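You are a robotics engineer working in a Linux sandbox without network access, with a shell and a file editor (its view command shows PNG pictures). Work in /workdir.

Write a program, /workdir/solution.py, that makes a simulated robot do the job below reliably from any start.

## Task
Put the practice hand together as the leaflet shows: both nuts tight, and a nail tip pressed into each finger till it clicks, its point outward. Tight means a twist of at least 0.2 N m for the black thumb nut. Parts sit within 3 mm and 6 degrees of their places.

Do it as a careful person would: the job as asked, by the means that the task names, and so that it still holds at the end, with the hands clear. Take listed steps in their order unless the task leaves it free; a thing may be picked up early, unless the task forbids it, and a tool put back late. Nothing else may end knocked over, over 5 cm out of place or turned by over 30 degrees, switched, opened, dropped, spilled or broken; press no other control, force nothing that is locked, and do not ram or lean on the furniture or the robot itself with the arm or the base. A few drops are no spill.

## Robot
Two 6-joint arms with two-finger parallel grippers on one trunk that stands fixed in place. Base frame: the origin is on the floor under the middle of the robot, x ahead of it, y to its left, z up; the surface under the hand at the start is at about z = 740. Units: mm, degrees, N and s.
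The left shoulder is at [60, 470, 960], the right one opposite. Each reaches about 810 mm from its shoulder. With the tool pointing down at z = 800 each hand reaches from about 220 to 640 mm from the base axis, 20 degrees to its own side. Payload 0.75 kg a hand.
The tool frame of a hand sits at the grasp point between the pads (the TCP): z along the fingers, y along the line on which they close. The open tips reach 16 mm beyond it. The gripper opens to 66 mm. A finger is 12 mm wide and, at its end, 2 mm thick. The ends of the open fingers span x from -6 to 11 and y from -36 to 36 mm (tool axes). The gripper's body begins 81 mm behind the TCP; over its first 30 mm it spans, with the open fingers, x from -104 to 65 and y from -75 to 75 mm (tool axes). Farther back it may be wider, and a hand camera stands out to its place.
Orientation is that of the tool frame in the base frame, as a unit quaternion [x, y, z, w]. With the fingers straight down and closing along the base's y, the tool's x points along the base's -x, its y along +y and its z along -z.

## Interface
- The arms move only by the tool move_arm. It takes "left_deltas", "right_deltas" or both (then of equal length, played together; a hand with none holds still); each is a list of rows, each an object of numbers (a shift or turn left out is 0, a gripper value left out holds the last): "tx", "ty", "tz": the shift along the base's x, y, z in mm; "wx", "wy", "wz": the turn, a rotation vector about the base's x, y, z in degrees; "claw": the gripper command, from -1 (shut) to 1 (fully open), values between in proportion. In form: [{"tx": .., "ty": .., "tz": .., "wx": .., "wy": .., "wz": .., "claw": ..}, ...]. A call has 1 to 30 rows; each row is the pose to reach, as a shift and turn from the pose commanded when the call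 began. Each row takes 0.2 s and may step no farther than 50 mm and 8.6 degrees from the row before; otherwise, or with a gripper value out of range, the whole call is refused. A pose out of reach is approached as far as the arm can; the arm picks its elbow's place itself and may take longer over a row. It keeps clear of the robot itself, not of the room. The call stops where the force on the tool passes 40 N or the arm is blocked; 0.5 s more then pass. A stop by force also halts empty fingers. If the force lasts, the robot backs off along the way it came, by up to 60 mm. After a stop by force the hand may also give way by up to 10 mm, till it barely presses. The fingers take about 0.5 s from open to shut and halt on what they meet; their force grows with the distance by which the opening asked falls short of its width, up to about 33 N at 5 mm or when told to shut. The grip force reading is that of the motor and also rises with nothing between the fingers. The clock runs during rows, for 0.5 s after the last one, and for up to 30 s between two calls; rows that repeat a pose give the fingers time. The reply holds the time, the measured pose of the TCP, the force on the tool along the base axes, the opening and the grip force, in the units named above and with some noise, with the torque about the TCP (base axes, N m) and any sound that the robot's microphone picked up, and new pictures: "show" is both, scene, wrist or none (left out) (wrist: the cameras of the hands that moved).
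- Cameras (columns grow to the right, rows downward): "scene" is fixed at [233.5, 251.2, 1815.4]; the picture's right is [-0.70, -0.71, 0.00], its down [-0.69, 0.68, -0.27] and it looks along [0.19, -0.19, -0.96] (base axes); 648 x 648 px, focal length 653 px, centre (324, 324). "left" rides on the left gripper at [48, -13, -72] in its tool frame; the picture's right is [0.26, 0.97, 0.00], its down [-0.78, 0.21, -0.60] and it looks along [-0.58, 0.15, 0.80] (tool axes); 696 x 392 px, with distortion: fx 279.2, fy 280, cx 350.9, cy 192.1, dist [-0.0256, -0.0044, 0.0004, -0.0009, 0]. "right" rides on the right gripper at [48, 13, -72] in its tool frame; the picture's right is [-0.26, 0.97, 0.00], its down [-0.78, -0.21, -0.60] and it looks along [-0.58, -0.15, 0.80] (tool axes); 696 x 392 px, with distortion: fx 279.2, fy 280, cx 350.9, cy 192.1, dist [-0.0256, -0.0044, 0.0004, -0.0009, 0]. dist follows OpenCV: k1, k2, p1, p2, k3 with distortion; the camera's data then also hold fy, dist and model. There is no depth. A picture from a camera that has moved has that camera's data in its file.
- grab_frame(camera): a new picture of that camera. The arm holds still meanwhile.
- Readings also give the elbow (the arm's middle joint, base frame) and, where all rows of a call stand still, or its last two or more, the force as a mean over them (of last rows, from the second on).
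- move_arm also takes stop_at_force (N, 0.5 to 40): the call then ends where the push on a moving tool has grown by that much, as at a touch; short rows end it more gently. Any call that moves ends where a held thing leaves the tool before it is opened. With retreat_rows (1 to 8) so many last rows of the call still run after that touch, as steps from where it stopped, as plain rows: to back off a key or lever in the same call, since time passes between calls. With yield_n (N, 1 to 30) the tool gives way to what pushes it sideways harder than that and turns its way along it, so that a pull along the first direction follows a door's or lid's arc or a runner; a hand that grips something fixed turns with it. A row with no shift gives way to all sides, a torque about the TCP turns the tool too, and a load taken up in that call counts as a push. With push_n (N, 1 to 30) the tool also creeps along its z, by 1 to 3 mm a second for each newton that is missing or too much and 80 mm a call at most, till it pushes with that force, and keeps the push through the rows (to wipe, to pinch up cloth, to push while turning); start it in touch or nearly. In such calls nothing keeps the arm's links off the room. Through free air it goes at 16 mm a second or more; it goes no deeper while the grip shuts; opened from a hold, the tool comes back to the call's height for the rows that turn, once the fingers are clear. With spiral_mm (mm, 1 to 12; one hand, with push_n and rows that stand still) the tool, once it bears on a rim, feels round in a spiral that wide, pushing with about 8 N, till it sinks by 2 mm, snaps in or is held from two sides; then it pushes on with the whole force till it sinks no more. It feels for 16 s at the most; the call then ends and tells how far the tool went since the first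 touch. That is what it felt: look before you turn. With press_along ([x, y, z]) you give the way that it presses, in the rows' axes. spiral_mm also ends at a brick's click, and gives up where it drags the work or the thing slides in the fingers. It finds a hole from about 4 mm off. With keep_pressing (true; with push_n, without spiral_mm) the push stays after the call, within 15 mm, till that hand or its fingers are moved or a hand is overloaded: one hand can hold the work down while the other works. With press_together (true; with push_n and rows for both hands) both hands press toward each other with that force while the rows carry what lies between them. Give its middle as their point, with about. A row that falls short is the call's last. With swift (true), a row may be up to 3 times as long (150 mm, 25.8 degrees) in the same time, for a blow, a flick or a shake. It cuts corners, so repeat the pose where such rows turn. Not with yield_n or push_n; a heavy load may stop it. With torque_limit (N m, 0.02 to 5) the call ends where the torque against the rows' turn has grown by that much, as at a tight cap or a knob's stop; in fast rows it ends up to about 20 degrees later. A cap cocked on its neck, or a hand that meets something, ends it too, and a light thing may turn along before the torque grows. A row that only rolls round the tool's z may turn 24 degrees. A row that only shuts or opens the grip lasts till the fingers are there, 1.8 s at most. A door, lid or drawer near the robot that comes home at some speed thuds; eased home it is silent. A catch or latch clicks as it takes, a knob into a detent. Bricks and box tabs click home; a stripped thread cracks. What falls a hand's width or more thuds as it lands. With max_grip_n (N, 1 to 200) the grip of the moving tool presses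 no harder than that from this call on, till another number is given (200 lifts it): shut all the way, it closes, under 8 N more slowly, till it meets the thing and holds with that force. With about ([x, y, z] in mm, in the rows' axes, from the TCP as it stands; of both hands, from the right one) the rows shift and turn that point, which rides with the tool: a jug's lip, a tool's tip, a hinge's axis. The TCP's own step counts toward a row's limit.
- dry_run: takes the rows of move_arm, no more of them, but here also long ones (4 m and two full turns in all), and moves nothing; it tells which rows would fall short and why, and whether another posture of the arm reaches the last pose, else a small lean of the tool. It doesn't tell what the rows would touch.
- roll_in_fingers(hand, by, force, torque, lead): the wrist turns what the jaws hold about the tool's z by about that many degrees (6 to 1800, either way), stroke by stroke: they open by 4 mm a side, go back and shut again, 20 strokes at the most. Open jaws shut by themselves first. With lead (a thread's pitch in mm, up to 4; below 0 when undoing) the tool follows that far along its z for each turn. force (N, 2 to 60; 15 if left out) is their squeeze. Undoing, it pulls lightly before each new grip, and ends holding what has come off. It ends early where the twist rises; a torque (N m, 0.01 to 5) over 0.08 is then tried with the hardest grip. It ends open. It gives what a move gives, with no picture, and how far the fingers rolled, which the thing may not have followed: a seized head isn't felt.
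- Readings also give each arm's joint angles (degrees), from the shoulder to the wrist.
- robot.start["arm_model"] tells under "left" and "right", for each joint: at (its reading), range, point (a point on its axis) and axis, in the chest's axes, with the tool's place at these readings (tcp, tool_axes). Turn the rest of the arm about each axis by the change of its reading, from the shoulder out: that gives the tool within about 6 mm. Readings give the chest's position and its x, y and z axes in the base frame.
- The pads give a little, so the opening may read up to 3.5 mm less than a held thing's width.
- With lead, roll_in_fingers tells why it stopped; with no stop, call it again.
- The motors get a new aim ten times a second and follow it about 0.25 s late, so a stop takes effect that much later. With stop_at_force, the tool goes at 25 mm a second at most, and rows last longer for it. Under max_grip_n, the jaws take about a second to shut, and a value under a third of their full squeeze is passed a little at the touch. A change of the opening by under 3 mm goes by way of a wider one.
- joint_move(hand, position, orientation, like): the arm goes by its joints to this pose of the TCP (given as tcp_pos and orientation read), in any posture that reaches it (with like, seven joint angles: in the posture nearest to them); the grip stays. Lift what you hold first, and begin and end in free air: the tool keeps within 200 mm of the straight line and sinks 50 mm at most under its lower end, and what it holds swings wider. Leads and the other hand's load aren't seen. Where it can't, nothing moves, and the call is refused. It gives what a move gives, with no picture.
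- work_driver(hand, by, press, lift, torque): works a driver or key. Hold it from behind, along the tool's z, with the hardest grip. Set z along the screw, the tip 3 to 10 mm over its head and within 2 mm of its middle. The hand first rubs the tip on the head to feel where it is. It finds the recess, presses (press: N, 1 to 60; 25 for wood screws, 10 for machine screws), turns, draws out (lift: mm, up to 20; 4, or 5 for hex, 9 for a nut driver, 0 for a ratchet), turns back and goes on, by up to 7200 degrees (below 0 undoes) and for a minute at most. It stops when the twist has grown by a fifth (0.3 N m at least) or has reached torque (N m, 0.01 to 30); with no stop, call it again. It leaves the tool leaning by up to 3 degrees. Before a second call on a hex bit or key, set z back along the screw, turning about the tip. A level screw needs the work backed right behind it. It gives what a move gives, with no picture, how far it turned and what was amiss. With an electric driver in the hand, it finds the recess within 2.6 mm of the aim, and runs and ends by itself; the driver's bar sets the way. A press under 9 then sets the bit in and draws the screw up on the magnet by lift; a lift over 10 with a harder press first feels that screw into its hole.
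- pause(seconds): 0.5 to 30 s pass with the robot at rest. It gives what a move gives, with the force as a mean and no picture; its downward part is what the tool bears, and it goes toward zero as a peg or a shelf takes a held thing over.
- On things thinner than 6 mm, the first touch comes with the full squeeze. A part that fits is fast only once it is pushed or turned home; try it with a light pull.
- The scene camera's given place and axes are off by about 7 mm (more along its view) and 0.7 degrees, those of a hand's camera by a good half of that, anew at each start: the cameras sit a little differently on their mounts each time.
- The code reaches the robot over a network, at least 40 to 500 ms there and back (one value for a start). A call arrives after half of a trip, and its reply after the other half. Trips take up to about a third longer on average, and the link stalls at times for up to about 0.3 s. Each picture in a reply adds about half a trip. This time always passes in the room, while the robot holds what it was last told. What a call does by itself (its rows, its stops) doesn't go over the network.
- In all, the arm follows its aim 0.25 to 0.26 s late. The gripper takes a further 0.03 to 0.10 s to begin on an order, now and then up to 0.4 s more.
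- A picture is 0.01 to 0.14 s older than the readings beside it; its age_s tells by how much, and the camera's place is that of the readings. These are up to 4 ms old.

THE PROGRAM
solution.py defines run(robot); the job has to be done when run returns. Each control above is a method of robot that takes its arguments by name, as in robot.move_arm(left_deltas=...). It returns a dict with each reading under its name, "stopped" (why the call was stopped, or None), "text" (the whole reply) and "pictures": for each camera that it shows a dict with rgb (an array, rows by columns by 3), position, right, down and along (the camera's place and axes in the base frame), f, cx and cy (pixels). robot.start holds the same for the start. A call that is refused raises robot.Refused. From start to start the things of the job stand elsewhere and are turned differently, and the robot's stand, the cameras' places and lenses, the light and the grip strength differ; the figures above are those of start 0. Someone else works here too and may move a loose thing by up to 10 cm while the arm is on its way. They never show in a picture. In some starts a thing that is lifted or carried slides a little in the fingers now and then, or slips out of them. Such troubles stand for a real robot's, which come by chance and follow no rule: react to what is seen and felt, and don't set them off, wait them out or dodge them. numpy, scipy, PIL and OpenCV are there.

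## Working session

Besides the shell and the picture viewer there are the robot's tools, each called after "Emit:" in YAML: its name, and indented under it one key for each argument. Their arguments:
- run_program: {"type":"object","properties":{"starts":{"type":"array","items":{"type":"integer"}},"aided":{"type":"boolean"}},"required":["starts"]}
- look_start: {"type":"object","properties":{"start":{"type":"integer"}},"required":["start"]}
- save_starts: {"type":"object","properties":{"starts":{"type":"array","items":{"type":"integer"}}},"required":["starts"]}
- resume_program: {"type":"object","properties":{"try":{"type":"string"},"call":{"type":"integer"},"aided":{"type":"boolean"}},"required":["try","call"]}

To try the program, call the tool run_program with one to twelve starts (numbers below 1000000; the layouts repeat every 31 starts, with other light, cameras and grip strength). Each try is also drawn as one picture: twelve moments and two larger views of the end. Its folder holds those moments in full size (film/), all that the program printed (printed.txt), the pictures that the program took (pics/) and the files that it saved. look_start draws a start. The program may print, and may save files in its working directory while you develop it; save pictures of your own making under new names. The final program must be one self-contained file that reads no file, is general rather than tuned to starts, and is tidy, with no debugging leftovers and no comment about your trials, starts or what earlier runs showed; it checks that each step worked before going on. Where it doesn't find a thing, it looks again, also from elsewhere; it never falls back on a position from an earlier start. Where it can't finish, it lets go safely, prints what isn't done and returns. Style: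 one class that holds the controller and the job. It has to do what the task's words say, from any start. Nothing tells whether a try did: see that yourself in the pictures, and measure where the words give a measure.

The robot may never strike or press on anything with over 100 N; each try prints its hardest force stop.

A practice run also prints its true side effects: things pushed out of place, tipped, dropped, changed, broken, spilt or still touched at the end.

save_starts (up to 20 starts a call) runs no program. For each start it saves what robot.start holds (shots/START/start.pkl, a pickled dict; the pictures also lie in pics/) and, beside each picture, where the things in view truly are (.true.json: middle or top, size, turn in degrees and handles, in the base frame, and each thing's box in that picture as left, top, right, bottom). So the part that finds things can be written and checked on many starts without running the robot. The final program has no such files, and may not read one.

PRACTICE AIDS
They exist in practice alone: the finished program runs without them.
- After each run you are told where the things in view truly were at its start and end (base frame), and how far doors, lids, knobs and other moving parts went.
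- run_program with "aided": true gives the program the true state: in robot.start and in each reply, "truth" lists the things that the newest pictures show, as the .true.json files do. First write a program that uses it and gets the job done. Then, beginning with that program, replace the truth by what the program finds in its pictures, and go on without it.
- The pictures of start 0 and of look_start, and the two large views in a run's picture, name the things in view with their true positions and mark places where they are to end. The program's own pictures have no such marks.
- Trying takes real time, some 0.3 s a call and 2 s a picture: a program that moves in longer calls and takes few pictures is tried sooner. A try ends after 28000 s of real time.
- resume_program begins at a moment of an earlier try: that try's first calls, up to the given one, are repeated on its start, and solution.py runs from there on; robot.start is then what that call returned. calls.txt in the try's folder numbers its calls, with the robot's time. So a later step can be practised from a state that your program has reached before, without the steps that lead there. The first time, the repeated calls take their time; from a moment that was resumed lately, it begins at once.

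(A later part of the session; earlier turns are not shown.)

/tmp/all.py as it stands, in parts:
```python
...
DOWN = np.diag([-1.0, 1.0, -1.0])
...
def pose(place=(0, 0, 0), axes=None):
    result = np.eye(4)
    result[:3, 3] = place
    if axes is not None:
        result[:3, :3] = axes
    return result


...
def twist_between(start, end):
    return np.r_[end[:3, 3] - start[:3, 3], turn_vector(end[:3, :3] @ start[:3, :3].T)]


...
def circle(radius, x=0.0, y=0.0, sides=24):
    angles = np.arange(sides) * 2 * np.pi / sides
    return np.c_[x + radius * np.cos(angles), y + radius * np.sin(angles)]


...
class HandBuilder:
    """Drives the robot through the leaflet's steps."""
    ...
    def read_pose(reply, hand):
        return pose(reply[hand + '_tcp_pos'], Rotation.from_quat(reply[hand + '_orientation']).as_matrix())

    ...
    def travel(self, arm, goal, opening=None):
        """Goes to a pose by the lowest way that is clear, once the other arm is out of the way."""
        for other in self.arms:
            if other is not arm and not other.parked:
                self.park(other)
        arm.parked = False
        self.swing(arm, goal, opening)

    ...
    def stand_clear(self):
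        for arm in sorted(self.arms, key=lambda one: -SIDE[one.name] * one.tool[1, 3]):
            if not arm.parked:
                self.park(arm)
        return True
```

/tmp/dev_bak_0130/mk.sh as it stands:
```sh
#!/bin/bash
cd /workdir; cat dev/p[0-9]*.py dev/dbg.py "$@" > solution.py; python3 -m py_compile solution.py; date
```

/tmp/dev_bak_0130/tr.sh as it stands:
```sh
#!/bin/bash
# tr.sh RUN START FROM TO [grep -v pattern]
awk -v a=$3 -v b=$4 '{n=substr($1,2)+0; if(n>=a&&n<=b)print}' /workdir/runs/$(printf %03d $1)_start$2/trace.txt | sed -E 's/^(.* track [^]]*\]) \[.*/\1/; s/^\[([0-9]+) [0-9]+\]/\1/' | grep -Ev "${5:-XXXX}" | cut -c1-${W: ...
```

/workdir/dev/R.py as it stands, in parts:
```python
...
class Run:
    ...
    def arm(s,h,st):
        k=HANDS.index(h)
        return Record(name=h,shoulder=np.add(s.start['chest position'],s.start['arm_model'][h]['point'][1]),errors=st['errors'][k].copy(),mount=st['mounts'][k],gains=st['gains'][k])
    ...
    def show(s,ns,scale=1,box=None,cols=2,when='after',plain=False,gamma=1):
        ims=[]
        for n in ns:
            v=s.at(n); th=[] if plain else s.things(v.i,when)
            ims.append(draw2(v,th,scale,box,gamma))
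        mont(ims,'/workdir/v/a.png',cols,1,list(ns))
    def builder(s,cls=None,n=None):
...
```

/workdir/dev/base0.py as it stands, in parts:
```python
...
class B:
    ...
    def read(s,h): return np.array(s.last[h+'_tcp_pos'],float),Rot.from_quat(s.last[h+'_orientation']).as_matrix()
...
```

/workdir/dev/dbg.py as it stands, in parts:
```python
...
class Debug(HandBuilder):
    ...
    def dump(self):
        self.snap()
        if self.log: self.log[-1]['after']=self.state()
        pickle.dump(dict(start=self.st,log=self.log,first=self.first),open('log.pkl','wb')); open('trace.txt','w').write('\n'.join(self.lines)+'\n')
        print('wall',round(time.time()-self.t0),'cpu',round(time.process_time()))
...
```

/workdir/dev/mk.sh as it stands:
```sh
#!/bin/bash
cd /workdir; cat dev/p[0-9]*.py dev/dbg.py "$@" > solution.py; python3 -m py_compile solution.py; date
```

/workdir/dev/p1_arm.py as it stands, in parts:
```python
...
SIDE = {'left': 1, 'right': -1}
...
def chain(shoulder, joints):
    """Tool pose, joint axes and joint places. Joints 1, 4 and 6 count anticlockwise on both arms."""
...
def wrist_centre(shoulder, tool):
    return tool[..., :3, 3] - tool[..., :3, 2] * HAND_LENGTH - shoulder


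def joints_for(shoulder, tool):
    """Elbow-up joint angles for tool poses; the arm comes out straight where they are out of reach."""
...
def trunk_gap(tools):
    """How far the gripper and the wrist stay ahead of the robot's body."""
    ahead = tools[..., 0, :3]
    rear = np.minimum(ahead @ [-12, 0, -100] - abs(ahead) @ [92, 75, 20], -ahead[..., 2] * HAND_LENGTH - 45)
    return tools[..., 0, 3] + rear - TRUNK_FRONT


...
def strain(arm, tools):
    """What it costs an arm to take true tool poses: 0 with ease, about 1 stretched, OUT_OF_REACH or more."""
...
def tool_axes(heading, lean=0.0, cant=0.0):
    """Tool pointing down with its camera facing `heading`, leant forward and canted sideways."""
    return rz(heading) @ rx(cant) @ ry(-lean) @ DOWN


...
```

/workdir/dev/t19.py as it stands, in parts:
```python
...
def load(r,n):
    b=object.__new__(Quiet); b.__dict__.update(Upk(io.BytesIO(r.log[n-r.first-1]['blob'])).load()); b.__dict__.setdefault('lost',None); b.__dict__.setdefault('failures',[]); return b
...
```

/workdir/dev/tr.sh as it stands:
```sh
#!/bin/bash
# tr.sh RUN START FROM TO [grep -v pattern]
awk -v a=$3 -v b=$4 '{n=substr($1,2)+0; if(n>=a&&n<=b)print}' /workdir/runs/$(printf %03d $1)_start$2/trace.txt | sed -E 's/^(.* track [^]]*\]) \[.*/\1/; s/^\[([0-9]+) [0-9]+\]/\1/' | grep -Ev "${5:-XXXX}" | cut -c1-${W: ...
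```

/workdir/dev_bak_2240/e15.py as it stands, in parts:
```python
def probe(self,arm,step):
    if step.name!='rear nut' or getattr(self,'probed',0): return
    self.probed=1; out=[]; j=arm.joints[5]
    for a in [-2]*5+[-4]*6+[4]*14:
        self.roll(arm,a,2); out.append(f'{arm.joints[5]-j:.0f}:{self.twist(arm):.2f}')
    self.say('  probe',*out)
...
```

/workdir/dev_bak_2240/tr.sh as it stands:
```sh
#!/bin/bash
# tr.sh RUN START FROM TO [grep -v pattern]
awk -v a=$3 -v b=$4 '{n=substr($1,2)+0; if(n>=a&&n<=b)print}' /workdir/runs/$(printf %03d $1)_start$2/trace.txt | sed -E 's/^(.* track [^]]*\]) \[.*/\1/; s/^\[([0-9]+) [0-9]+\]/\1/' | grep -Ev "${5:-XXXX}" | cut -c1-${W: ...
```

```bash
cd /workdir/dev; cat > t47.py <<'EOF'
import sys,glob,pickle,numpy as np,re
run=sys.argv[1]
for st in sys.argv[2:]:
    d=f'/workdir/runs/{int(run):03d}_start{st}'; L=pickle.load(open(d+'/log.pkl','rb'))['log']
    mv={int(l[1:].split()[0]):re.sub(r' -?\d.*','',l.split('MOVE ')[1]).replace('nail of the','n').replace(' finger','') for l in open(d+'/trace.txt') if 'MOVE' in l}
    last={}; out=[]
    for i,l in enumerate(L):
        t=l['reply'].get('truth') or []
        r=[x for x in t if x['name']=='hand rest']
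        if r and l['pics']:
            a=np.radians(r[0]['yaw']-90); R=np.array([[np.cos(a),np.sin(a)],[-np.sin(a),np.cos(a)]])
            for x in t:
                if ('practice finger' in x['name'] or 'practice thumb' in x['name']) and 793<x['centre'][2]<797:
                    p=R@np.subtract(x['centre'],r[0]['centre'])[:2]; k='T' if 'thumb' in x['name'] else 'IMRL'[np.argmin(abs(p[1]-np.array([-33,-5,22,50])))]
                    y=(x['yaw']-r[0]['yaw']+180)%360-180
                    if k not in last or abs(last[k]-y)>=2: out.append(f'{k}{y:.0f}@{i+1}'); last[k]=y
        if i+1 in mv and last: out.append('['+mv[i+1].strip()+']')
    print(st,*out)
EOF
python3 t47.py 32 129 131 134 139 178 122 124 125 132 136 137; sed -n 60,128p p3_models.py
```

```text
129 T-50@266 [index] I-15@295 [middle] M-4@313 I-13@318 [ring] R4@337 R6@342 M-6@342 [little] L16@359 R3@364 [domed shell] [rear nut] [front nut] [n thumb] [n index] I-15@662 [n middle] [n ring] M-8@703 [n little] R0@727
131 T-50@260 [index] I-15@292 [middle] M-5@328 [ring] R5@348 [little] [little] L16@386 R1@392 [domed shell] [rear nut] [front nut] I-13@606 [n thumb] [n index] [n middle] M-3@685 [n middle] I-17@708 [n middle] [n ring] [n little] L18@807
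134 T-51@299 [index] I-16@327 [middle] M-5@363 I-14@368 [ring] R4@390 M-3@395 [little] L15@416 R0@421 L17@421 [domed shell] [rear nut] [front nut] [n thumb] [n index] [n middle] [n ring] [n little]
139 T-50@363 [index] I-15@388 [middle] [middle] M-5@428 [ring] R5@452 [little] L16@477 R1@482 [domed shell] [rear nut] T-52@599 [front nut] [n thumb] [n index] [n middle] [n ring] M-7@826 [n little]
178 T-50@215 [index] I-15@237 [middle] M-4@261 I-13@266 [ring] [ring] R5@301 [little] L16@324 R0@329 [domed shell] [domed shell] [rear nut] L18@470 [front nut] T-48@562 [n thumb] [n index] [n middle] [n ring] [n little] L16@722 [n little] [n little] L13@796 T-50@964 [n little]
122 T-50@385 [index] I-14@411 [middle] [middle] M-4@454 [ring] [ring] [ring] T-48@537 [ring] R4@571 [little] [little] L16@615 [domed shell] [domed shell] [rear nut] [rear nut] R6@769 [front nut] [n thumb] [n index] T-50@893 I-12@913 [n middle] [n ring] [n little] R4@976
124 T-51@303 [index] I-15@325 [middle] M-5@351 [ring] [ring] R5@394 M-3@399 I-13@399 [little] L16@425 [domed shell] [rear nut] [rear nut] [front nut] [n thumb] [n thumb] [n index] [n middle] [n ring] [n little]
125 T-50@251 [index] [index] [index] [index] I-15@342 [middle] M-5@361 M-3@367 [ring] [ring] R4@403 [little] L15@427 I-13@432 L17@432 [domed shell] [rear nut] R6@569 [front nut] [n thumb] [n index] T-48@696 [n middle] [n ring] R4@800 [n little]
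132 T-50@250 [index] I-16@273 [middle] M-5@299 [ring] R5@325 [little] L15@353 [domed shell] [rear nut] [front nut] T-48@582 I-14@582 L17@582 [n thumb] [n index] [n middle] [n ring] [n little]
136 T-50@271 [index] I-15@295 [middle] M-5@321 [ring] R4@345 M-3@350 [little] L16@369 [domed shell] [rear nut] [front nut] M-5@518 [n thumb] [n index] [n middle] [n ring] [n little]
137 T-51@272 [index] I-16@297 [middle] M-5@322 [ring] R4@346 I-14@353 [little] L16@371 R2@376 [domed shell] [rear nut] L18@493 [front nut] [n thumb] T-49@612 [n index] [n middle] [n ring] [n little]
    wrist, hand = [], []
    for z, inset in levels:
        wrist += [prism(circle(10 - inset, x, y, 12), z) for x in (-59.1, -25) for y in (-18.3, 18.3)]
        hand += [prism(circle(10 - inset, 58.8, y, 12), z) for y in (-36.3, 36.3)]
        hand += [[(x, y - inset * np.sign(y), z) for x, y in
                  ((-31.4, 28.3), (5, 43.7), (17, 46.3), (-30.7, -28.3), (-4.6, -43.3), (5.4, -46.3))]]
    return [(SKIN, np.vstack(wrist)), (SKIN, np.vstack(hand))] + [hole(circle(3.35, x, 0, 12), top) for x in (-47, 19)]


def nail_shape():
    """The origin is where the peg leaves the shell."""
    half = np.array([[-9.2, 1.2], [-7, 5.6], [-4, 6.9], [3, 7], [9, 6.7], [14, 5.3], [18, 2.7], [19.5, 0.7]])
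    plan = np.vstack([half, half * [1, -1]])
    return shape((RED, np.vstack([prism(plan, 0, 2.7), prism(plan * [0.7, 0.3] + [1, 0], 4)])),
                 (RED, prism(oblong(8, 3), -6, 0.5)))


def disc_shape(tint, *tiers):
    """A bored stack of discs, each given as radius, bottom and top."""
    bore = circle(3.3, sides=12)
    return shape(*[(tint, prism(circle(radius), *heights)) for radius, *heights in tiers],
                 hole(bore, tiers[0][2]), (HOLE, -hole(bore, 0)[1]))


MAT = shape((BLUE, prism(oblong(*MAT_SIZE), -6, 0)))
HOLDER = shape((WHITE, prism(oblong(19.3, 10.4, 1.4), -12, -0.1)))
HOLDER_PLACES = [flat(-44.7, -150 - 50 * index, 12, 180) for index in range(5)]
FORMS = {
    'rest': shape((WHITE, block(*PLATE_SIZE, PLATE_TOP, 1.7)), (PURPLE, prism(circle(13.9, *POST), 12, 39)),
                  *[(STEEL, prism(circle(2.95, *place, 12), 12, 75)) for place in STUDS],
                  *[(STEEL, prism(circle(2.95, *place, 12), 12, 23.2)) for place in PINS]),
    'palm': shape(*shell_pieces(18.1, (0, 2.3), (2, 0), (10, 0)), (SKIN, prism(oblong(104.2, 43.2, -13, 2.6), 5, 18.1)),
                  *[(WHITE, prism(oblong(12, 4, *peg), 10, 16.8)) for peg in PEGS]),
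    'dome': shape(*shell_pieces(14, (0, 0.2), (7.5, 0.2), (11, 1.7), (14, 6.7))),
    'bolster': shape((PURPLE, block(135.5, 47.9, 28, 1.4))),
    **{name: finger_shape(*size) for name, size in FINGERS.items()},
    'riser': disc_shape(WHITE, (14.05, 0, 18)),
    'nut': disc_shape(BLACK, (12.75, 4.1, 13), (7.5, 0, 4.5)),
    'nail': nail_shape(),
}
ROUND = ('riser', 'nut')
NOSE_DOWN = ry(20)
# The sides on which each kind can lie, the right one first.
SIDES = {kind: [rx(0)] for kind in FORMS}
SIDES.update({kind: [rx(0), rx(90), rx(-90), rx(180)] for kind in FINGERS})
SIDES.update({kind: [rx(0), ry(90)] for kind in ROUND})
# A fallen nail lies on its point, on a side, or on its back, where its outline stands higher than its shape has it.
FALLEN_NAIL = [(end @ pose(axes=axes), rise) for end in (pose(), flat(9, 0, 0, 180))
               for axes, rise in ((NOSE_DOWN, 0), (rx(45), 0), (rx(-45), 0), (ry(-4) @ rx(180), 1.6))]
SYMMETRY = {'riser': 15, 'nut': 15, 'bolster': 180}

# The gripper in its tool frame. A jaw's y counts from the inside of its tip.
TIP = np.array([2.8, 0.0, 16.0])
BLADE = np.array([[x, y, 16] for x in (-1.9, 7.6) for y in (0.15, 2.3)] +
                 [[x, y, -38] for x in (-21.1, 19.6) for y in (5.4, 23.5)])
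JAW_BASE = np.vstack([BLADE[4:], [[x, y, z] for x, z in ((25.7, -44.4), (29, -49), (29.4, -55), (23, -70), (-36, -80))
                                  for y in (7.5, 25)]])
JAWS = [(shape((JAW, BLADE * [1, side, 1])), side) for side in (1, -1)]
JAW_BASES = [(shape((JAW, JAW_BASE * [1, side, 1])), side) for side in (1, -1)]
GRIPPER = shape((JAW, prism(oblong(169, 150, -19.5), -125, -81)), (JAW, prism(oblong(52, 72, 57), -105, -60)))
GRIPPER_HULL = np.vstack([GRIPPER.points, prism(oblong(40, 80), 20)])


def jaw_bodies(tool, opening, pieces):
    return [(form, tool @ pose([0, side * opening / 2, 0])) for form, side in pieces]


def gripper_bodies(tool, opening):
    return jaw_bodies(tool, opening, JAWS + JAW_BASES) + [(GRIPPER, tool)]
```

```bash
cd /workdir/dev; grep -E "DRAG|MOVE|TEXT|TROUBLE" /workdir/runs/032_start140/trace.txt | cut -c1-260; tail -22 /workdir/runs/032_start140/trace.txt | head -8 | cut -c1-200; sed -n '/^def strain/,$p' p1_arm.py; grep -n "^[A-Z_, ]* = " p1_arm.py
```

```text
[58 122] DRAG [389. -35. -2.] 7.5 [377. -15. -79.] 0.7
[58 122] MOVE ~palm 0.2 left [0. 2.6 12.5] [0. -10. 0.] [559.6 468.1 740. 0.9 0.] relay
[76 183] DRAG [389. -35. -2.] 7.5 [377. -15. -79.] 0.7
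[76 183] MOVE ~riser 4.7 left [0. 0. 13.] [-39. 22. 115.] [335. 439.6 740. 0.9 0.] relay
[94 214] DRAG [389. -35. -2.] 7.5 [377. -15. -79.] 0.7
[94 214] MOVE rest 0.2 left [-93 10 24] 10 [468.1 15.3 745.9 -32.9 0.2]
[109 244] DRAG [466. 16. -33.] 81.0 [377. -5. -89.] 0.5
[109 244] MOVE rest 0.2 right [-2 -70 24] 6 [419. 54.4 745.7 -51.3 0.]
[125 275] DRAG [419. 61. -46.] 65.0 [377. -5. -89.] 0.5
[125 275] MOVE rest 2.9 right [82 60 16] 8 [441.4 -8.6 745.9 -71.3 0.]
[140 300] DRAG [434. -8. -71.] 18.4 [377. -5. -89.] 0.5
[140 300] MOVE rest 0.6 right [82 60 16] 6 [372.1 -3.3 746. -87.8 0.]
[155 323] DRAG [378. -15. -90.] 0.6 [377. -5. -89.] 0.5
[155 323] MOVE rear riser 0.1 left [0. 0. 8.] [-0. -0. -105.] [387.5 77.7 757.8 60.1 0.] 
[184 370] MOVE front riser 0.1 left [0. 0. 8.] [0. 0. 0.] [387.3 11.2 757.8 -60. 0.] 
[207 407] MOVE bolster 3.5 left [-45. 0. 14.] [-48. 0. 173.] [387.5 -97.9 757.6 0. 0.1] 
[222 432] TEXT left hand out of reach, : row 2 (row 2: the arm would meet the robot's body; short by 3.0 mm and 0.0 degrees)
  File "solution.py", line 1971, in carry_out
    self.insert(move, step)
    ~~~~~~~~~~~^^^^^^^^^^^^
  File "solution.py", line 1915, in insert
    if self.slide_on(move, step, attempt):
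       ~~~~~~~~~~~~~^^^^^^^^^^^^^^^^^^^^^
  File "solution.py", line 1872, in slide_on
    miss = self.approach(arm, goal, carry(thing.local, step.mouth), 0.65)
def strain(arm, tools):
    """What it costs an arm to take true tool poses: 0 with ease, about 1 stretched, OUT_OF_REACH or more."""
    tools = inverse(base_error(arm.shoulder, arm.errors)) @ tools
    joints = joints_for(arm.shoulder, tools) - arm.errors[ZEROS]
    wrist = wrist_centre(arm.shoulder, tools)
    reach = norm(wrist, axis=-1)
    barred = (reach > WRIST_REACH - 2) | (trunk_gap(tools) < 8) | (wrist_margin(joints) < 6)
    barred |= ((joints < EASY_RANGE[:, 0]) | (joints > EASY_RANGE[:, 1])).any(axis=-1)
    near_stop = np.interp(abs(joints[..., 5]), (0, 155, 170), (0, 0.2, 1.2)) + np.maximum(joints[..., 1] - 64, 0) / 5
    return (np.maximum(reach - 555, 0) / 30) ** 2 + near_stop + OUT_OF_REACH * barred


def sweep(arm, start, end):
    """A way between two true tool poses that swings round the shoulder and never overturns the wrist.

    The lean of a loaded tool turns along with it, which keeps the load level.
    """
    shoulder, base, loaded = arm.shoulder, base_error(arm.shoulder, arm.errors), bool(arm.held)

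    def describe(tool):
        centre = wrist_centre(shoulder, tool)
        local = rz(-bearing(centre)) @ tool[:3, :3] @ DOWN
        lean = unit(np.cross(UP, local[:, 2])) * tilt_of(local)
        roll = -joints_for(shoulder, tool)[5]
        spin = roll + wrap(yaw_of(turn(-lean) @ local) - roll)
        return np.r_[bearing(centre), norm(centre[:2]), tool[2, 3], spin, lean @ rz(spin * loaded)]

    first, last = describe(inverse(base) @ start), describe(inverse(base) @ end)

    def at(share):
        waist, radius, height, spin, *lean = first + (last - first) * share
        axes = rz(waist) @ turn(rz(spin * loaded) @ lean) @ rz(spin) @ DOWN
        rise = height - axes[2, 2] * HAND_LENGTH - shoulder[2]
        radius = min(radius, np.sqrt(WRIST_REACH ** 2 - rise ** 2))
        tool = pose(shoulder + rz(waist) @ [radius, 0, rise] + axes[:, 2] * HAND_LENGTH, axes)
        tipping = max(-wrist_margin(joints_for(shoulder, tool) - arm.errors[ZEROS]), 0)
        tool = twisted(tool, np.r_[0, 0, 0, rz(waist)[:, 1] * tipping])
        return base @ shifted(tool, [max(-trunk_gap(tool), 0), 0, 0])

    return at


def straight(start, end):
    twist = twist_between(start, end)
    return lambda share: twisted(start, twist * share)


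def steps_along(way, stride, swing=7.0):
    """Poses along a way, at most `stride` mm and `swing` degrees apart."""
    rough = [way(share) for share in np.linspace(0, 1, 7)]
    twists = np.array([twist_between(a, b) for a, b in zip(rough, rough[1:])])
    count = int(6 * max(norm(twists[:, :3], axis=1).max() / stride, norm(twists[:, 3:], axis=1).max() / swing)) + 1
    return [way(share) for share in np.linspace(0, 1, count + 1)[1:]]


def tool_axes(heading, lean=0.0, cant=0.0):
    """Tool pointing down with its camera facing `heading`, leant forward and canted sideways."""
    return rz(heading) @ rx(cant) @ ry(-lean) @ DOWN


def camera_mount(arm, errors):
    return twisted(arm.mount, errors[MOUNT])


def camera_slopes(arm, errors, joints):
    """The hand camera's true pose, and its twist for a unit change of each of the arm's errors."""
    base = base_error(arm.shoulder, errors)
    tool, axes, places = chain(arm.shoulder, joints + joint_errors(errors, joints))
    camera = base @ tool @ camera_mount(arm, errors)
    axes = axes @ base[:3, :3].T
    by_joint = np.c_[np.cross(axes, camera[:3, 3] - carry(base, places)) * RAD, axes].T
    by_sag = (by_joint * weight_torques(joints))[:, 1:5]
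    return camera, np.c_[by_joint, by_sag, lever(camera[:3, 3] - arm.shoulder), both(base @ tool)]
3:HANDS = ('left', 'right')
4:SIDE = {'left': 1, 'right': -1}
5:UPPER_ARM, FOREARM, HAND_LENGTH, ELBOW_CRANK = 305.9, 300.0, 199.7, 11.3
6:WRIST_REACH, TRUNK_FRONT = 596, 140
7:JOINT_RANGE = np.array([[-174, 174], [-100, 69.5], [26, 175], [-174, 174], [-100, 125], [-174, 174]])
8:EASY_RANGE = np.array([[-120, 120], [-60, 68], [30, 150], [-90, 90], [20, 118], [-168, 168]])
9:OUT_OF_REACH = 50
11:JOINT_GIVE = np.array([0.2, 0.14, 0.12, 0.6, 0.9, 1.0])
85:ZEROS, SAG, BASE, MOUNT = slice(0, 6), slice(6, 10), slice(10, 16), slice(16, 22)
86:ERROR_SIGMAS = np.array([1, 1, 1, 3, 3, 3, 0.04, 0.1, 0.4, 0.4, 15, 15, 6, 0.4, 0.4, 1.5, 5, 5, 6, 0.5, 0.5, 0.5])
```

```bash
cd /workdir/dev; sed -n '/^def trunk_gap/,/^$/p' p1_arm.py; grep -H "out of reach" /workdir/runs/0{26,28,29,30,31,32}_*/trace.txt | grep TEXT | sed 's/.*runs.//; s/.trace.txt//' | cut -c1-190 | head -30; python3 - <<EOF
from R import *
r=Run(32,140)
for i in (218,219,220,221,222):
    l=r.log[i-1]; T=HandBuilder.read_pose(l['reply'],'left'); a=r.arm('left',r.cal)
    print(i,T[:3,3],(wrist_centre(a.shoulder,T)+a.shoulder).round(),l['reply']['left_elbow'],l['reply']['left_joint angles'],trunk_gap(T).round(), l['reply']['right_tcp_pos'])
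EOF
```

```text
def trunk_gap(tools):
    """How far the gripper and the wrist stay ahead of the robot's body."""
    ahead = tools[..., 0, :3]
    rear = np.minimum(ahead @ [-12, 0, -100] - abs(ahead) @ [92, 75, 20], -ahead[..., 2] * HAND_LENGTH - 45)
    return tools[..., 0, 3] + rear - TRUNK_FRONT

026_start10:[394 702] TEXT left hand out of reach, : row 13 (row 13: the arm would meet the robot's body; short by 3.0 mm and 0.0 degrees)
026_start10:[400 712] TEXT left hand out of reach, : row 2 (row 2: the arm would meet the robot's body; short by 7.0 mm and 1.0 degrees)
026_start10:[411 729] TEXT left hand out of reach, : row 3 (row 3: the arm would meet the robot's body; short by 4.0 mm and 0.0 degrees) stops so far: 1
028_start20:[1832 2707] TEXT left hand out of reach, : row 1 (row 1: joint 2 at its end (1 is at the shoulder); short by 7.0 mm and 0.0 degrees)
028_start25:[313 643] TEXT right hand out of reach, : row 25 (row 25: the arm would meet the robot's body; short by 4.0 mm and 0.0 degrees)
028_start25:[317 652] TEXT right hand out of reach, : row 4 (row 4: the arm would meet the robot's body; short by 7.0 mm and 0.0 degrees)
028_start25:[321 658] TEXT right hand out of reach, : row 4 (row 4: the arm would meet the robot's body; short by 7.0 mm and 0.0 degrees)
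028_start25:[325 663] TEXT right hand out of reach, : row 4 (row 4: the arm would meet the robot's body; short by 7.0 mm and 0.0 degrees)
028_start25:[329 669] TEXT right hand out of reach, : row 4 (row 4: the arm would meet the robot's body; short by 7.0 mm and 0.0 degrees)
028_start25:[333 674] TEXT right hand out of reach, : row 4 (row 4: the arm would meet the robot's body; short by 7.0 mm and 0.0 degrees)
028_start25:[337 680] TEXT right hand out of reach, : row 4 (row 4: the arm would meet the robot's body; short by 7.0 mm and 0.0 degrees)
028_start25:[341 686] TEXT right hand out of reach, : row 4 (row 4: the arm would meet the robot's body; short by 7.0 mm and 0.0 degrees)
028_start25:[345 691] TEXT right hand out of reach, : row 4 (row 4: the arm would meet the robot's body; short by 6.0 mm and 0.0 degrees)
028_start25:[349 697] TEXT right hand out of reach, : row 4 (row 4: the arm would meet the robot's body; short by 7.0 mm and 0.0 degrees)
028_start25:[353 703] TEXT right hand out of reach, : row 4 (row 4: the arm would meet the robot's body; short by 6.0 mm and 0.0 degrees)
028_start25:[357 710] TEXT right hand out of reach, : row 4 (row 4: the arm would meet the robot's body; short by 7.0 mm and 0.0 degrees)
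028_start25:[361 715] TEXT right hand out of reach, : row 4 (row 4: the arm would meet the robot's body; short by 7.0 mm and 0.0 degrees)
028_start27:[993 1746] TEXT right hand out of reach, : row 1 (row 1: joint 2 at its end (1 is at the shoulder); short by 8.0 mm and 0.0 degrees)
028_start27:[1083 1894] TEXT right hand out of reach, : row 2 (row 2: joint 2 at its end (1 is at the shoulder); short by 15.0 mm and 0.0 degrees)
028_start27:[1117 1964] TEXT right hand out of reach, : row 2 (row 2: joint 2 at its end (1 is at the shoulder); short by 15.0 mm and 0.0 degrees)
028_start28:[558 908] TEXT right hand out of reach, : row 10 (row 10: joint 4 at its end (1 is at the shoulder); short by 7.0 mm and 5.0 degrees)
028_start28:[562 912] TEXT right hand out of reach, : row 2 (row 2: joint 4 at its end (1 is at the shoulder); short by 18.0 mm and 6.0 degrees)
028_start28:[566 916] TEXT right hand out of reach, : row 2 (row 2: joint 4 at its end (1 is at the shoulder); short by 9.0 mm and 3.0 degrees)
028_start28:[570 919] TEXT right hand out of reach, : row 3 (row 3: joint 4 at its end (1 is at the shoulder); short by 24.0 mm and 7.0 degrees)
028_start28:[574 922] TEXT right hand out of reach, : row 3 (row 3: joint 4 at its end (1 is at the shoulder); short by 28.0 mm and 9.0 degrees)
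028_start28:[578 926] TEXT right hand out of reach, : row 3 (row 3: joint 4 at its end (1 is at the shoulder); short by 22.0 mm and 7.0 degrees)
028_start28:[582 930] TEXT right hand out of reach, : row 3 (row 3: joint 4 at its end (1 is at the shoulder); short by 24.0 mm and 7.0 degrees)
028_start28:[586 933] TEXT right hand out of reach, : row 3 (row 3: joint 4 at its end (1 is at the shoulder); short by 24.0 mm and 8.0 degrees)
028_start28:[590 937] TEXT right hand out of reach, : row 3 (row 3: joint 4 at its end (1 is at the shoulder); short by 10.0 mm and 4.0 degrees)
028_start28:[594 940] TEXT right hand out of reach, : row 3 (row 3: joint 4 at its end (1 is at the shoulder); short by 19.0 mm and 7.0 degrees)
218 [316.3 -85.4 808.8] [216. -84. 982.] [138.1, 194.0, 1065.0] [74.2, 58.6, 0.0, 47.5, -31.2, 67.6, -96.3] 25.0 [280.6, -435.1, 960.9]
219 [319.7 -88.  802.6] [217. -86. 974.] [138.9, 190.9, 1058.0] [74.2, 60.1, 0.0, 46.1, -32.2, 67.5, -94.9] 29.0 [280.6, -435.1, 960.9]
220 [322.5 -90.6 801.1] [219. -87. 972.] [140.2, 190.2, 1055.0] [74.1, 60.8, 0.0, 45.3, -32.6, 67.1, -94.8] 31.0 [280.6, -435.1, 960.9]
221 [323.  -91.4 800.4] [219. -87. 971.] [140.0, 190.0, 1054.1] [74.1, 60.9, 0.0, 45.1, -32.6, 66.9, -94.8] 31.0 [280.6, -435.1, 960.9]
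222 [323.3 -91.6 800.5] [219. -87. 971.] [140.0, 190.0, 1054.1] [74.1, 60.9, 0.0, 45.1, -32.7, 66.9, -94.7] 32.0 [280.6, -435.1, 960.9]
```

```bash
cd /workdir/dev; sed -n 12,84p p1_arm.py; cat e15.py; cat > e20.py <<'EOF'
def run(robot):
    b=HandBuilder(robot); b.say=lambda *a:None; b.stand_clear(); rng=np.random.default_rng(1); out=[]
    for arm in b.arms:
        s=SIDE[arm.name]; b.travel(arm,pose([420,120*s,900],DOWN)); n=0
        while n<250:
            T=pose([rng.uniform(240,420),s*rng.uniform(-150,200),rng.uniform(760,930)],tool_axes(rng.uniform(0,360),rng.uniform(-40,43),rng.uniform(-15,15)))
            if strain(arm,T)>=50: continue
            pl=chain(arm.shoulder,joints_for(arm.shoulder,T))[2]
            if pl[2][0]>175 and trunk_gap(T)>35 or abs(pl[2][1])>300 and trunk_gap(T)>20: continue
            n+=1
            row=dict(zip(('tx','ty','tz','wx','wy','wz'),twist_between(arm.aim,T).round(4).tolist()))
            try: t=robot.dry_run(**{arm.name+'_deltas':[row]})['text']
            except robot.Refused as e: t='REF '+str(e)
            out.append((arm.name,arm.shoulder,T,t))
    pickle.dump(out,open('probe.pkl','wb'))
EOF
bash mk.sh dev/e20.py
```

```text
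def chain(shoulder, joints):
    """Tool pose, joint axes and joint places. Joints 1, 4 and 6 count anticlockwise on both arms."""
    waist = rz(joints[0])
    forearm = waist @ ry(joints[1] + joints[2])
    wrist = forearm @ rz(joints[3])
    tool = wrist @ ry(joints[4]) @ rz(joints[5])
    elbow = shoulder + (waist @ ry(joints[1] + ELBOW_CRANK))[:, 2] * UPPER_ARM
    centre = elbow + forearm[:, 2] * FOREARM
    axes = np.array([UP, waist[:, 1], waist[:, 1], forearm[:, 2], wrist[:, 1], tool[:, 2]])
    places = np.array([shoulder, shoulder, elbow, centre, centre, centre])
    return pose(centre + tool[:, 2] * HAND_LENGTH, tool), axes, places


def jacobian(shoulder, joints):
    tool, axes, places = chain(shoulder, joints)
    return np.c_[np.cross(axes, tool[:3, 3] - places) * RAD, axes].T


def wrist_centre(shoulder, tool):
    return tool[..., :3, 3] - tool[..., :3, 2] * HAND_LENGTH - shoulder


def joints_for(shoulder, tool):
    """Elbow-up joint angles for tool poses; the arm comes out straight where they are out of reach."""
    x, y, z = np.moveaxis(wrist_centre(shoulder, tool), -1, 0)
    cosine = (x * x + y * y + z * z - UPPER_ARM ** 2 - FOREARM ** 2) / (2 * UPPER_ARM * FOREARM)
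    bend = np.arccos(np.clip(cosine, -1, 1))
    lift = np.arctan2(np.hypot(x, y), z) - np.arctan2(FOREARM * np.sin(bend), UPPER_ARM + FOREARM * np.cos(bend))
    waist = np.arctan2(y, x)
    pitch, swing = (lift + bend)[..., None], waist[..., None]
    outward = tool[..., 0, :3] * np.cos(swing) + tool[..., 1, :3] * np.sin(swing)
    sideways = tool[..., 1, :3] * np.cos(swing) - tool[..., 0, :3] * np.sin(swing)
    across = outward * np.cos(pitch) - tool[..., 2, :3] * np.sin(pitch)
    along = outward * np.sin(pitch) + tool[..., 2, :3] * np.cos(pitch)
    return np.stack([waist, lift - ELBOW_CRANK * RAD, bend + ELBOW_CRANK * RAD,
                     np.arctan2(sideways[..., 2], across[..., 2]), np.arccos(np.clip(along[..., 2], -1, 1)),
                     np.arctan2(along[..., 1], -along[..., 0])], axis=-1) / RAD


def best_joints(shoulder, tool, joints):
    """Joint angles that agree best with the readings of both the tool's pose and the joints."""
    slopes = jacobian(shoulder, joints)
    miss = twist_between(chain(shoulder, joints)[0], tool)
    return joints + np.linalg.solve(slopes.T @ slopes + 2 * np.eye(6), miss @ slopes)


def weight_torques(joints):
    """Rough torques (N m) that the arm's own weight puts on its joints."""
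    tool, axes, places = chain(np.zeros(3), joints)
    masses = np.array([places[1:3].mean(axis=0), places[2:4].mean(axis=0), carry(tool, [-10, 0, -115])])
    borne = np.array([[1], [2], [5]]) >= np.arange(6)
    arms = masses[:, None] - places
    return np.array([7.8, 7.4, 8.8]) @ (borne * (arms[..., 0] * axes[:, 1] - arms[..., 1] * axes[:, 0])) / 1000


def push_torques(joints, force):
    """The torques (N m) with which the joints make the tool push with a force."""
    return force @ jacobian(np.zeros(3), joints)[:3] / RAD / 1000


def joint_play(joints):
    """How far friction lets each joint's aim stray either way before the joint follows."""
    return np.array([0.27, 0.15 + 0.06 * abs(weight_torques(joints)[1]), 0.45, 0.2, 0.1, 0.35])


def joint_lag(joints, ways):
    """How far each joint's aim must lead it when it moves in the given ways (-1 to 1)."""
    return joint_play(joints) * ways - weight_torques(joints) * JOINT_GIVE


# An arm's errors: joint zeros, sag of the bending joints, twist of its base, twist of its camera.
def run(robot): guarded(robot,lambda b:b.assemble())
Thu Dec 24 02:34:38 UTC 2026
```

Emit:
run_program:
  starts: [140]

```text
start 140: the program ran to its end; ended at 60 s after 507 calls; force stops 0; side effects: none; picture: runs/033_start140/film.png
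truly, at the start (base frame, mm): hand rest middle [380.0, -30.0, 784.0], turned 87.0 degrees; round riser middle [624.0, 48.0, 749.0], turned -66.0 degrees; round riser middle [304.0, 184.0, 754.0], turned 91.0 degrees; finger bolster middle [329.0, 333.0, 760.0], turned -5.0 degrees; palm shell middle [534.0, 154.0, 755.0], turned 83.0 degrees; practice thumb middle [621.0, -180.0, 749.0], turned 1.0 degrees; medium practice finger middle [493.0, -218.0, 755.0], turned 76.0 degrees; long practice finger middle [489.0, -512.0, 749.0], turned -163.0 degrees; medium practice finger middle [521.0, -309.0, 755.0], turned 100.0 degrees; short practice finger middle [324.0, -393.0, 755.0], turned -170.0 degrees; domed hand shell middle [517.0, 290.0, 753.0], turned -90.0 degrees; black thumb nut middle [283.0, -314.0, 746.0], turned -41.0 degrees; black thumb nut middle [349.0, -175.0, 752.0], turned 87.0 degrees; red nail tip middle [408.0, -180.0, 757.0], turned -90.0 degrees; red nail tip middle [408.0, -230.0, 757.0], turned -90.0 degrees; red nail tip middle [408.0, -280.0, 757.0], turned -90.0 degrees
truly, at the end (base frame, mm): hand rest middle [380.0, -30.0, 784.0], turned 87.0 degrees; round riser middle [624.0, 48.0, 749.0], turned -66.0 degrees; round riser middle [304.0, 184.0, 754.0], turned 91.0 degrees; finger bolster middle [329.0, 333.0, 760.0], turned -5.0 degrees; palm shell middle [534.0, 154.0, 755.0], turned 83.0 degrees; practice thumb middle [621.0, -180.0, 749.0], turned 1.0 degrees; medium practice finger middle [493.0, -218.0, 755.0], turned 76.0 degrees; long practice finger middle [489.0, -512.0, 749.0], turned -163.0 degrees; medium practice finger middle [521.0, -309.0, 755.0], turned 100.0 degrees; short practice finger middle [324.0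, -393.0, 755.0], turned -170.0 degrees; domed hand shell middle [517.0, 290.0, 753.0], turned -90.0 degrees; black thumb nut middle [283.0, -314.0, 746.0], turned -41.0 degrees; black thumb nut middle [349.0, -175.0, 752.0], turned 87.0 degrees; red nail tip middle [408.0, -180.0, 757.0], turned -90.0 degrees; red nail tip middle [408.0, -230.0, 757.0], turned -90.0 degrees; red nail tip middle [408.0, -280.0, 757.0], turned -90.0 degrees
```

```bash
cd /workdir/dev; python3 - <<'EOF'
from R import *
import re,collections
P=pickle.load(open('/workdir/runs/033_start140/probe.pkl','rb'))
print(collections.Counter(re.sub(r'[\d.]+','#',p[3].split('\n')[0])[:130] for p in P).most_common(6))
im=np.full((700,1400,3),255,np.uint8)
for h,sh,T,t in P:
    pl=chain(sh,joints_for(sh,T))[2]; s=SIDE[h]; bad="robot's body" in t
    c=(0,0,255) if bad else (0,160,0)
    if 'short by' in t and not bad: continue
    cv2.circle(im,(int(pl[2][0]*3),int(700-(s*pl[2][1]-150)*4)),3,c,-1)
    cv2.circle(im,(700+int((pl[3][0]-150)*3),int(700-(s*pl[2][1]-150)*4)),3,c,-1)
    if bad: print(h[0],pl[2].round(),pl[3].round(),trunk_gap(T).round(),re.findall(r'short by ([\d.]+)',t)) if np.random.rand()<0.5 else 0
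cv2.imwrite('/workdir/v/a.png',im)
EOF
```

```text
[('every row is in reach', 418), ('right hand would fall short: row # (row #: joint # at its end (# is at the shoulder); short by # mm and # degrees; another posture', 42), ('left hand would fall short: row # (row #: joint # at its end (# is at the shoulder); short by # mm and # degrees; another posture ', 35), ("right hand would fall short: row # (row #: the arm would meet the robot's body; short by # mm and # degrees; no clear posture reac", 3), ("left hand would fall short: row # (row #: the arm would meet the robot's body; short by # mm and # degrees; no clear posture reach", 2)]
r [ 146. -198. 1071.] [227.  57. 935.] 29.0 ['32.0']
r [ 144. -261. 1167.] [216. -83. 936.] 13.0 ['13.0']
r [ 144. -288. 1191.] [ 225. -113.  961.] 15.0 ['7.0']
```

```bash
cd /workdir/dev; python3 - <<'EOF'
from R import *
import re,collections
P=pickle.load(open('/workdir/runs/033_start140/probe.pkl','rb'))
rows=[]
for h,sh,T,t in P:
    j=joints_for(sh,T); pl=chain(sh,j)[2]; s=SIDE[h]; bad="robot's body" in t
    if 'short by' in t and not bad: continue
    rows.append([bad,abs(j[0]),*(pl[2]*[1,s,1]),*(pl[3]*[1,s,1]),trunk_gap(T),j[3]*s,j[5]*s])
rows=np.array(rows).round().astype(int); print(P[0][1])
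print(rows[rows[:,0]==1]); r=rows[rows[:,6]<120]; print(r[np.argsort(-r[:,1])][:22])
EOF
```

```text
[ 59.9 470.  960. ]
[[   1   68  160  216 1097  254  -22  940   31  -30 -138]
 [   1   66  159  247 1144  243   57  927   24   17   11]
 [   1   72  146  198 1071  227  -57  935   29   31   85]
 [   1   68  144  261 1167  216   83  936   13   26 -164]
 [   1   65  144  288 1191  225  113  961   15   39   82]]
[[   0   76  131  183 1036  201  -96  949   15   36  -54]
 [   0   75  127  221 1125  204  -68 1104   17   22  -75]
 [   0   75  131  197 1078  207  -93 1072   22   32  -70]
 [   0   74  122  258 1172  201  -11 1067   16   37 -107]
 [   0   74  134  218 1117  210  -38  980   25   33 -103]
 [   0   74  137  195 1071  217  -91 1030   18   21 -164]
 [   0   73  138  207 1096  222  -73 1029   11   23   35]
 [   0   73  133  232 1137  217  -40 1041   32   40 -100]
 [   0   73  125  258 1171  205   -2 1044   20   45   70]
 [   0   73  113  299 1208  195   37 1086   10   39 -101]
 [   0   73  136  221 1121  220  -54 1035   12    8   18]
 [   0   73  122  263 1176  196   18 1020   11   51  -88]
 [   0   73  125  259 1171  210  -15 1083   17   26  -23]
 [   0   73  141  209 1098  231  -77 1112   10   18  -30]
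 [   0   73  134  224 1126  220  -58 1067   11   27 -127]
 [   0   72  153  190 1040  244  -84  956   37   24  -46]
 [   0   72  152  192 1048  242  -81  962   36   24  -92]
 [   0   72  142  211 1101  222  -38  955   14   29  -51]
 [   0   72  130  255 1166  212    0 1030   10    9   13]
 [   0   72  135  234 1140  209   -2  971   15   32  -79]
 [   0   72  143  209 1097  222  -42  954   33   33  -71]
 [   0   72  146  209 1095  228  -40  951   43   31  -99]]
```

```bash
cd /workdir/dev; cat > t48.py <<'EOF'
# per nail try: offset in the finger's frame at 7 N and after the snap
import sys,re,glob,numpy as np
nums=lambda s:[float(x) for x in re.findall(r'-?\d+\.?\d*(?:e-?\d+)?',s)]
G={}
for run in sys.argv[1:]:
  for d in sorted(glob.glob(f'/workdir/runs/{int(run):03d}_start*')):
    T=open(d+'/trace.txt').read().split('\n')
    idx=[i for i,l in enumerate(T) if 'MOVE' in l]+[len(T)]
    for a,b in zip(idx,idx[1:]):
        if 'MOVE nail' not in T[a] or 'relay' in T[a]: continue
        n=nums(T[a]); lean=n[6]*np.sign(n[8]); h=np.radians(n[12]); R=np.array([[np.cos(h),np.sin(h)],[-np.sin(h),np.cos(h)]]); name=T[a].split('of the ')[1][:3]
        s=[]; snap=False; fin=None
        for l in T[a:b]:
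            if 'snap' in l: snap=True
            if ' press 7 ' in l: m=nums(l); s.append((*(R@m[6:8]),m[8]))
            if 'seated' in l and snap: m=nums(l); fin=(*(R@m[2:4]),m[4])
        if fin: G.setdefault((name,round(lean/16)),[]).append(fin)
        if len(s)>1: print(d.split('/')[-1].replace('_start',':'),name,lean,' '.join('(%.1f %.1f %.1f)'%p for p in s[:7]),'=> %.1f %.1f %.1f'%fin if fin else '')
for k in sorted(G): print(k,len(G[k]),np.mean(G[k],0).round(2),np.std(G[k],0).round(2))
EOF
python3 t48.py 29 32; W=130 bash tr.sh 32 178 680 750 "approach"
```

```text
029:35 thu 16.0 (-0.2 0.5 4.7) (0.3 0.5 4.5) => 0.4 0.6 1.0
029:53 thu 16.0 (0.5 0.7 4.8) (0.6 -0.8 4.9) (0.5 0.3 4.7) (-0.2 0.0 5.0) (0.2 0.1 4.7) (-1.1 1.0 4.9) => -1.6 1.0 1.0
029:53 lit 16.0 (0.4 0.2 3.0) (0.2 -0.8 2.9) (0.5 0.4 3.0) (0.0 0.9 3.5) (-0.0 -0.8 4.1) (0.6 0.8 4.2) (-1.3 0.3 3.4) => -1.4 0.8 -0.6
029:55 mid 0.0 (0.6 -0.1 4.1) (0.7 -0.7 3.3) (1.2 0.3 3.6) (-0.6 0.1 3.5) (0.8 -0.4 2.9) (0.7 0.6 3.1) (-0.1 -0.6 3.1) 
029:61 lit 16.0 (0.4 -0.5 3.5) (0.1 -0.4 3.7) (0.3 0.3 3.8) (-1.1 -0.5 2.2) => -0.9 -0.4 -1.0
029:65 rin 0.0 (0.6 -0.3 5.0) (0.1 -0.7 4.8) => -0.0 -1.2 0.2
029:65 lit 16.0 (0.6 -0.2 4.5) (0.2 -0.6 4.5) (1.0 -0.0 4.4) (-0.5 0.9 4.8) (0.0 -0.7 4.3) (0.3 1.6 3.4) (-0.9 0.2 3.0) 
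032:124 thu 16.0 (-0.1 0.1 4.7) (0.0 -0.2 3.5) (0.7 0.8 2.9) (-0.9 -0.1 2.7) (1.5 -0.1 3.6) (0.5 1.6 3.3) (0.3 -0.6 2.6) 
032:125 rin 0.0 (0.2 -0.0 4.0) (0.4 -0.6 3.9) (1.7 0.1 4.0) (-0.2 0.6 3.7) => -0.8 0.2 -0.5
032:132 mid 0.0 (1.1 -0.0 3.7) (1.1 -0.7 4.0) (0.7 0.6 4.3) (0.3 0.4 4.8) => -0.4 0.5 -0.0
032:137 thu 16.0 (0.2 0.4 4.1) (-0.1 0.1 3.7) => -1.2 0.2 -0.6
032:139 thu 16.0 (0.3 0.5 4.8) (-0.3 -0.2 4.4) => -0.5 0.1 -0.5
032:178 lit 16.0 (0.4 -0.5 4.0) (0.1 0.0 4.5) (0.4 -0.3 4.6) (-0.4 0.9 4.5) (0.2 -0.1 4.7) (-0.9 0.1 4.3) (0.6 -0.8 5.3) 
('ind', 0) 21 [ 0.2  -0.13 -0.3 ] [0.29 0.29 0.69]
('lit', 0) 7 [ 0.14 -0.6  -0.62] [0.41 0.4  0.82]
('lit', 1) 9 [-0.43 -0.77 -0.75] [0.52 0.61 0.89]
('lit', 2) 1 [-0.37 -0.7  -0.18] [0. 0. 0.]
('mid', 0) 20 [ 0.31 -0.22  0.05] [0.38 0.44 0.74]
('mid', 1) 2 [ 0.85 -0.49  0.51] [0.42 0.4  0.1 ]
('rin', 0) 16 [-0.14 -0.4  -0.53] [0.35 0.53 0.72]
('rin', 1) 5 [ 0.48 -0.35 -0.17] [0.28 0.51 0.93]
('thu', 0) 4 [ 0.32  0.31 -0.23] [0.28 0.34 0.73]
('thu', 1) 15 [-0.17  0.54  0.53] [0.6  0.42 0.5 ]
('thu', 2) 3 [0.48 0.48 0.84] [0.22 0.69 0.48]
680 track nail 0.99 86 [1.25 -0.23 -0.37 0.03 0.49 0.25]
687 closed 12.7 29.0 [-1.55 -0.43 -0.01 -0.2 0.17 -0.03]
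690 track nail 0.92 77 [-0.43 1.45 0.94 1.68 0.96 -0.1]
690 track short finger 0.94 104 [0.2 0.16 -0.01 -0.02 -0.16 -0.07]
695 enter [0.71 0.4 6.41] [-1.9 -2.3 0.7]
696 press 3 [0. 0. 0.] -> [-0.03 -0.13 5.02] [2.1 1.9 3.6] 12.7
697 press 7 [-0.03 -0.13 5.02] -> [-0.04 -0.33 4.31] [-1.5 -1. 6.8] 12.7
698 press 12 [-0.04 -0.33 4.31] -> [0.39 -0.16 4.] [1.9 1.8 10.6] 12.7
699 press 16 [0.39 -0.16 4.] -> [0.48 -0.17 3.81] [0.7 0.8 14.2] 12.7
700 press 20 [0.48 -0.17 3.81] -> [0.69 -0.14 3.9] [3.1 4.2 15.9] 12.7
701 press 24 [0.69 -0.14 3.9] -> [0.24 -0.61 2.33] [-1.8 -2.4 16.8] 12.9
702 press 28 [0.24 -0.61 2.33] -> [0.15 -0.88 -0.79] [0.5 -1.2 17.1] 12.7
703 track nail 0.91 69 [0.04 1.03 3.14 -1.62 0.88 -1.18]
703 seated [0.13 0.98 1.74]
703 askew 0.1
708 track rest 1.0 66 [0.39 0.04 0.13 0.01 0.04 -0.06]
708 final 0.86 [-1.65 0.73 1.63 -2.69 0.81 -0.76]
713 push 3 [0.43 -0.62 0.52] [1.7 2.1 3.3]
714 push 8 [1. -3.13 -2.25] [0.5 -0.7 4.2]
715 push 14 [1.49 -3.02 -3.27] [-0.1 0.2 9.9]
716 push 20 [1.11 -3.21 -3.47] [-2.2 -2.7 14.]
717 push 25 [1.31 -3.12 -3.76] [-2.6 -1.8 16.9]
718 push 30 [1.31 -3.32 -3.77] [0.1 0.3 20.]
722 track rest 0.98 58 [-0.12 0.2 0.23 0.05 -0.02 -0.02]
722 final 0.77 [-1.23 -0.3 -0.26 0.19 0.17 -3.51]
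722 MOVE nail of the little finger 1.5 right [0.8 0. 2.7] [-33. 0. -177.] [475.6 -211.2 752. 149.3 0.6] relay
724 track nail 0.75 88 [0.22 0.76 -0.2 0.4 0.23 -1.41]
730 closed 13.3 7.4 [-0.4 -0.84 -0.46 -0.16 0.45 0.11]
733 track nail 0.95 80 [-0.76 0.28 2.96 -6.26 -12.21 -0.01]
745 found nail 0.92 [472. -208.9 753.7 150.4 20.9]
745 MOVE nail of the little finger 0.9 right [0.8 0. 0.5] [16. -0. 179.] [425.4 -36. 796.8 -67.8 0.3] 
747 track nail 0.97 92 [1. -0.53 -0.75 0.55 1.12 -0.17]
```

```bash
cd /workdir/dev; cat > t49.py <<'EOF'
import sys,re,glob,numpy as np,cv2
nums=lambda s:[float(x) for x in re.findall(r'-?\d+\.?\d*(?:e-?\d+)?',s)]
rows=[]
for run in sys.argv[1:]:
  for d in sorted(glob.glob(f'/workdir/runs/{int(run):03d}_start*')):
    T=open(d+'/trace.txt').read().split('\n')
    idx=[i for i,l in enumerate(T) if 'MOVE' in l]+[len(T)]
    for a,b in zip(idx,idx[1:]):
        if 'MOVE nail' not in T[a] or 'relay' in T[a]: continue
        n=nums(T[a]); lean=n[6]*np.sign(n[8]); h=np.radians(n[12]); R=np.array([[np.cos(h),np.sin(h)],[-np.sin(h),np.cos(h)]]); k=0
        for l in T[a:b]:
            if ' enter ' in l: m=nums(l); k+=1; rows.append([0,k,lean,*(R@m[2:4]),0,0])
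            if ' press 3 ' in l: m=nums(l); rows[-1][5:]=R@m[6:8]
            if 'snap' in l and k: rows[-1][0]=1
r=np.array(rows); im=np.full((400,1600,3),255,np.uint8)
for p,(c,sel) in enumerate([(3,r[:,2]==0),(5,r[:,2]==0),(3,r[:,2]!=0),(5,r[:,2]!=0)]):
    o=np.array([200+400*p,200])
    for g in (-1,0,1): cv2.line(im,tuple(o+[g*80,-190]),tuple(o+[g*80,190]),(200,200,200)); cv2.line(im,tuple(o+[-190,g*80]),tuple(o+[190,g*80]),(200,200,200))
    for q in r[sel]: cv2.circle(im,tuple((o+q[c:c+2]*[80,-80]).astype(int)),5 if q[1]==1 else 3,(0,160,0) if q[0] else (0,0,255),-1 if q[1]==1 else 1)
cv2.imwrite('/workdir/v/a.png',im); print(len(r),r[r[:,1]==1,0].mean())
EOF
python3 t49.py 28 29 32
```

```text
221 0.8260869565217391
```

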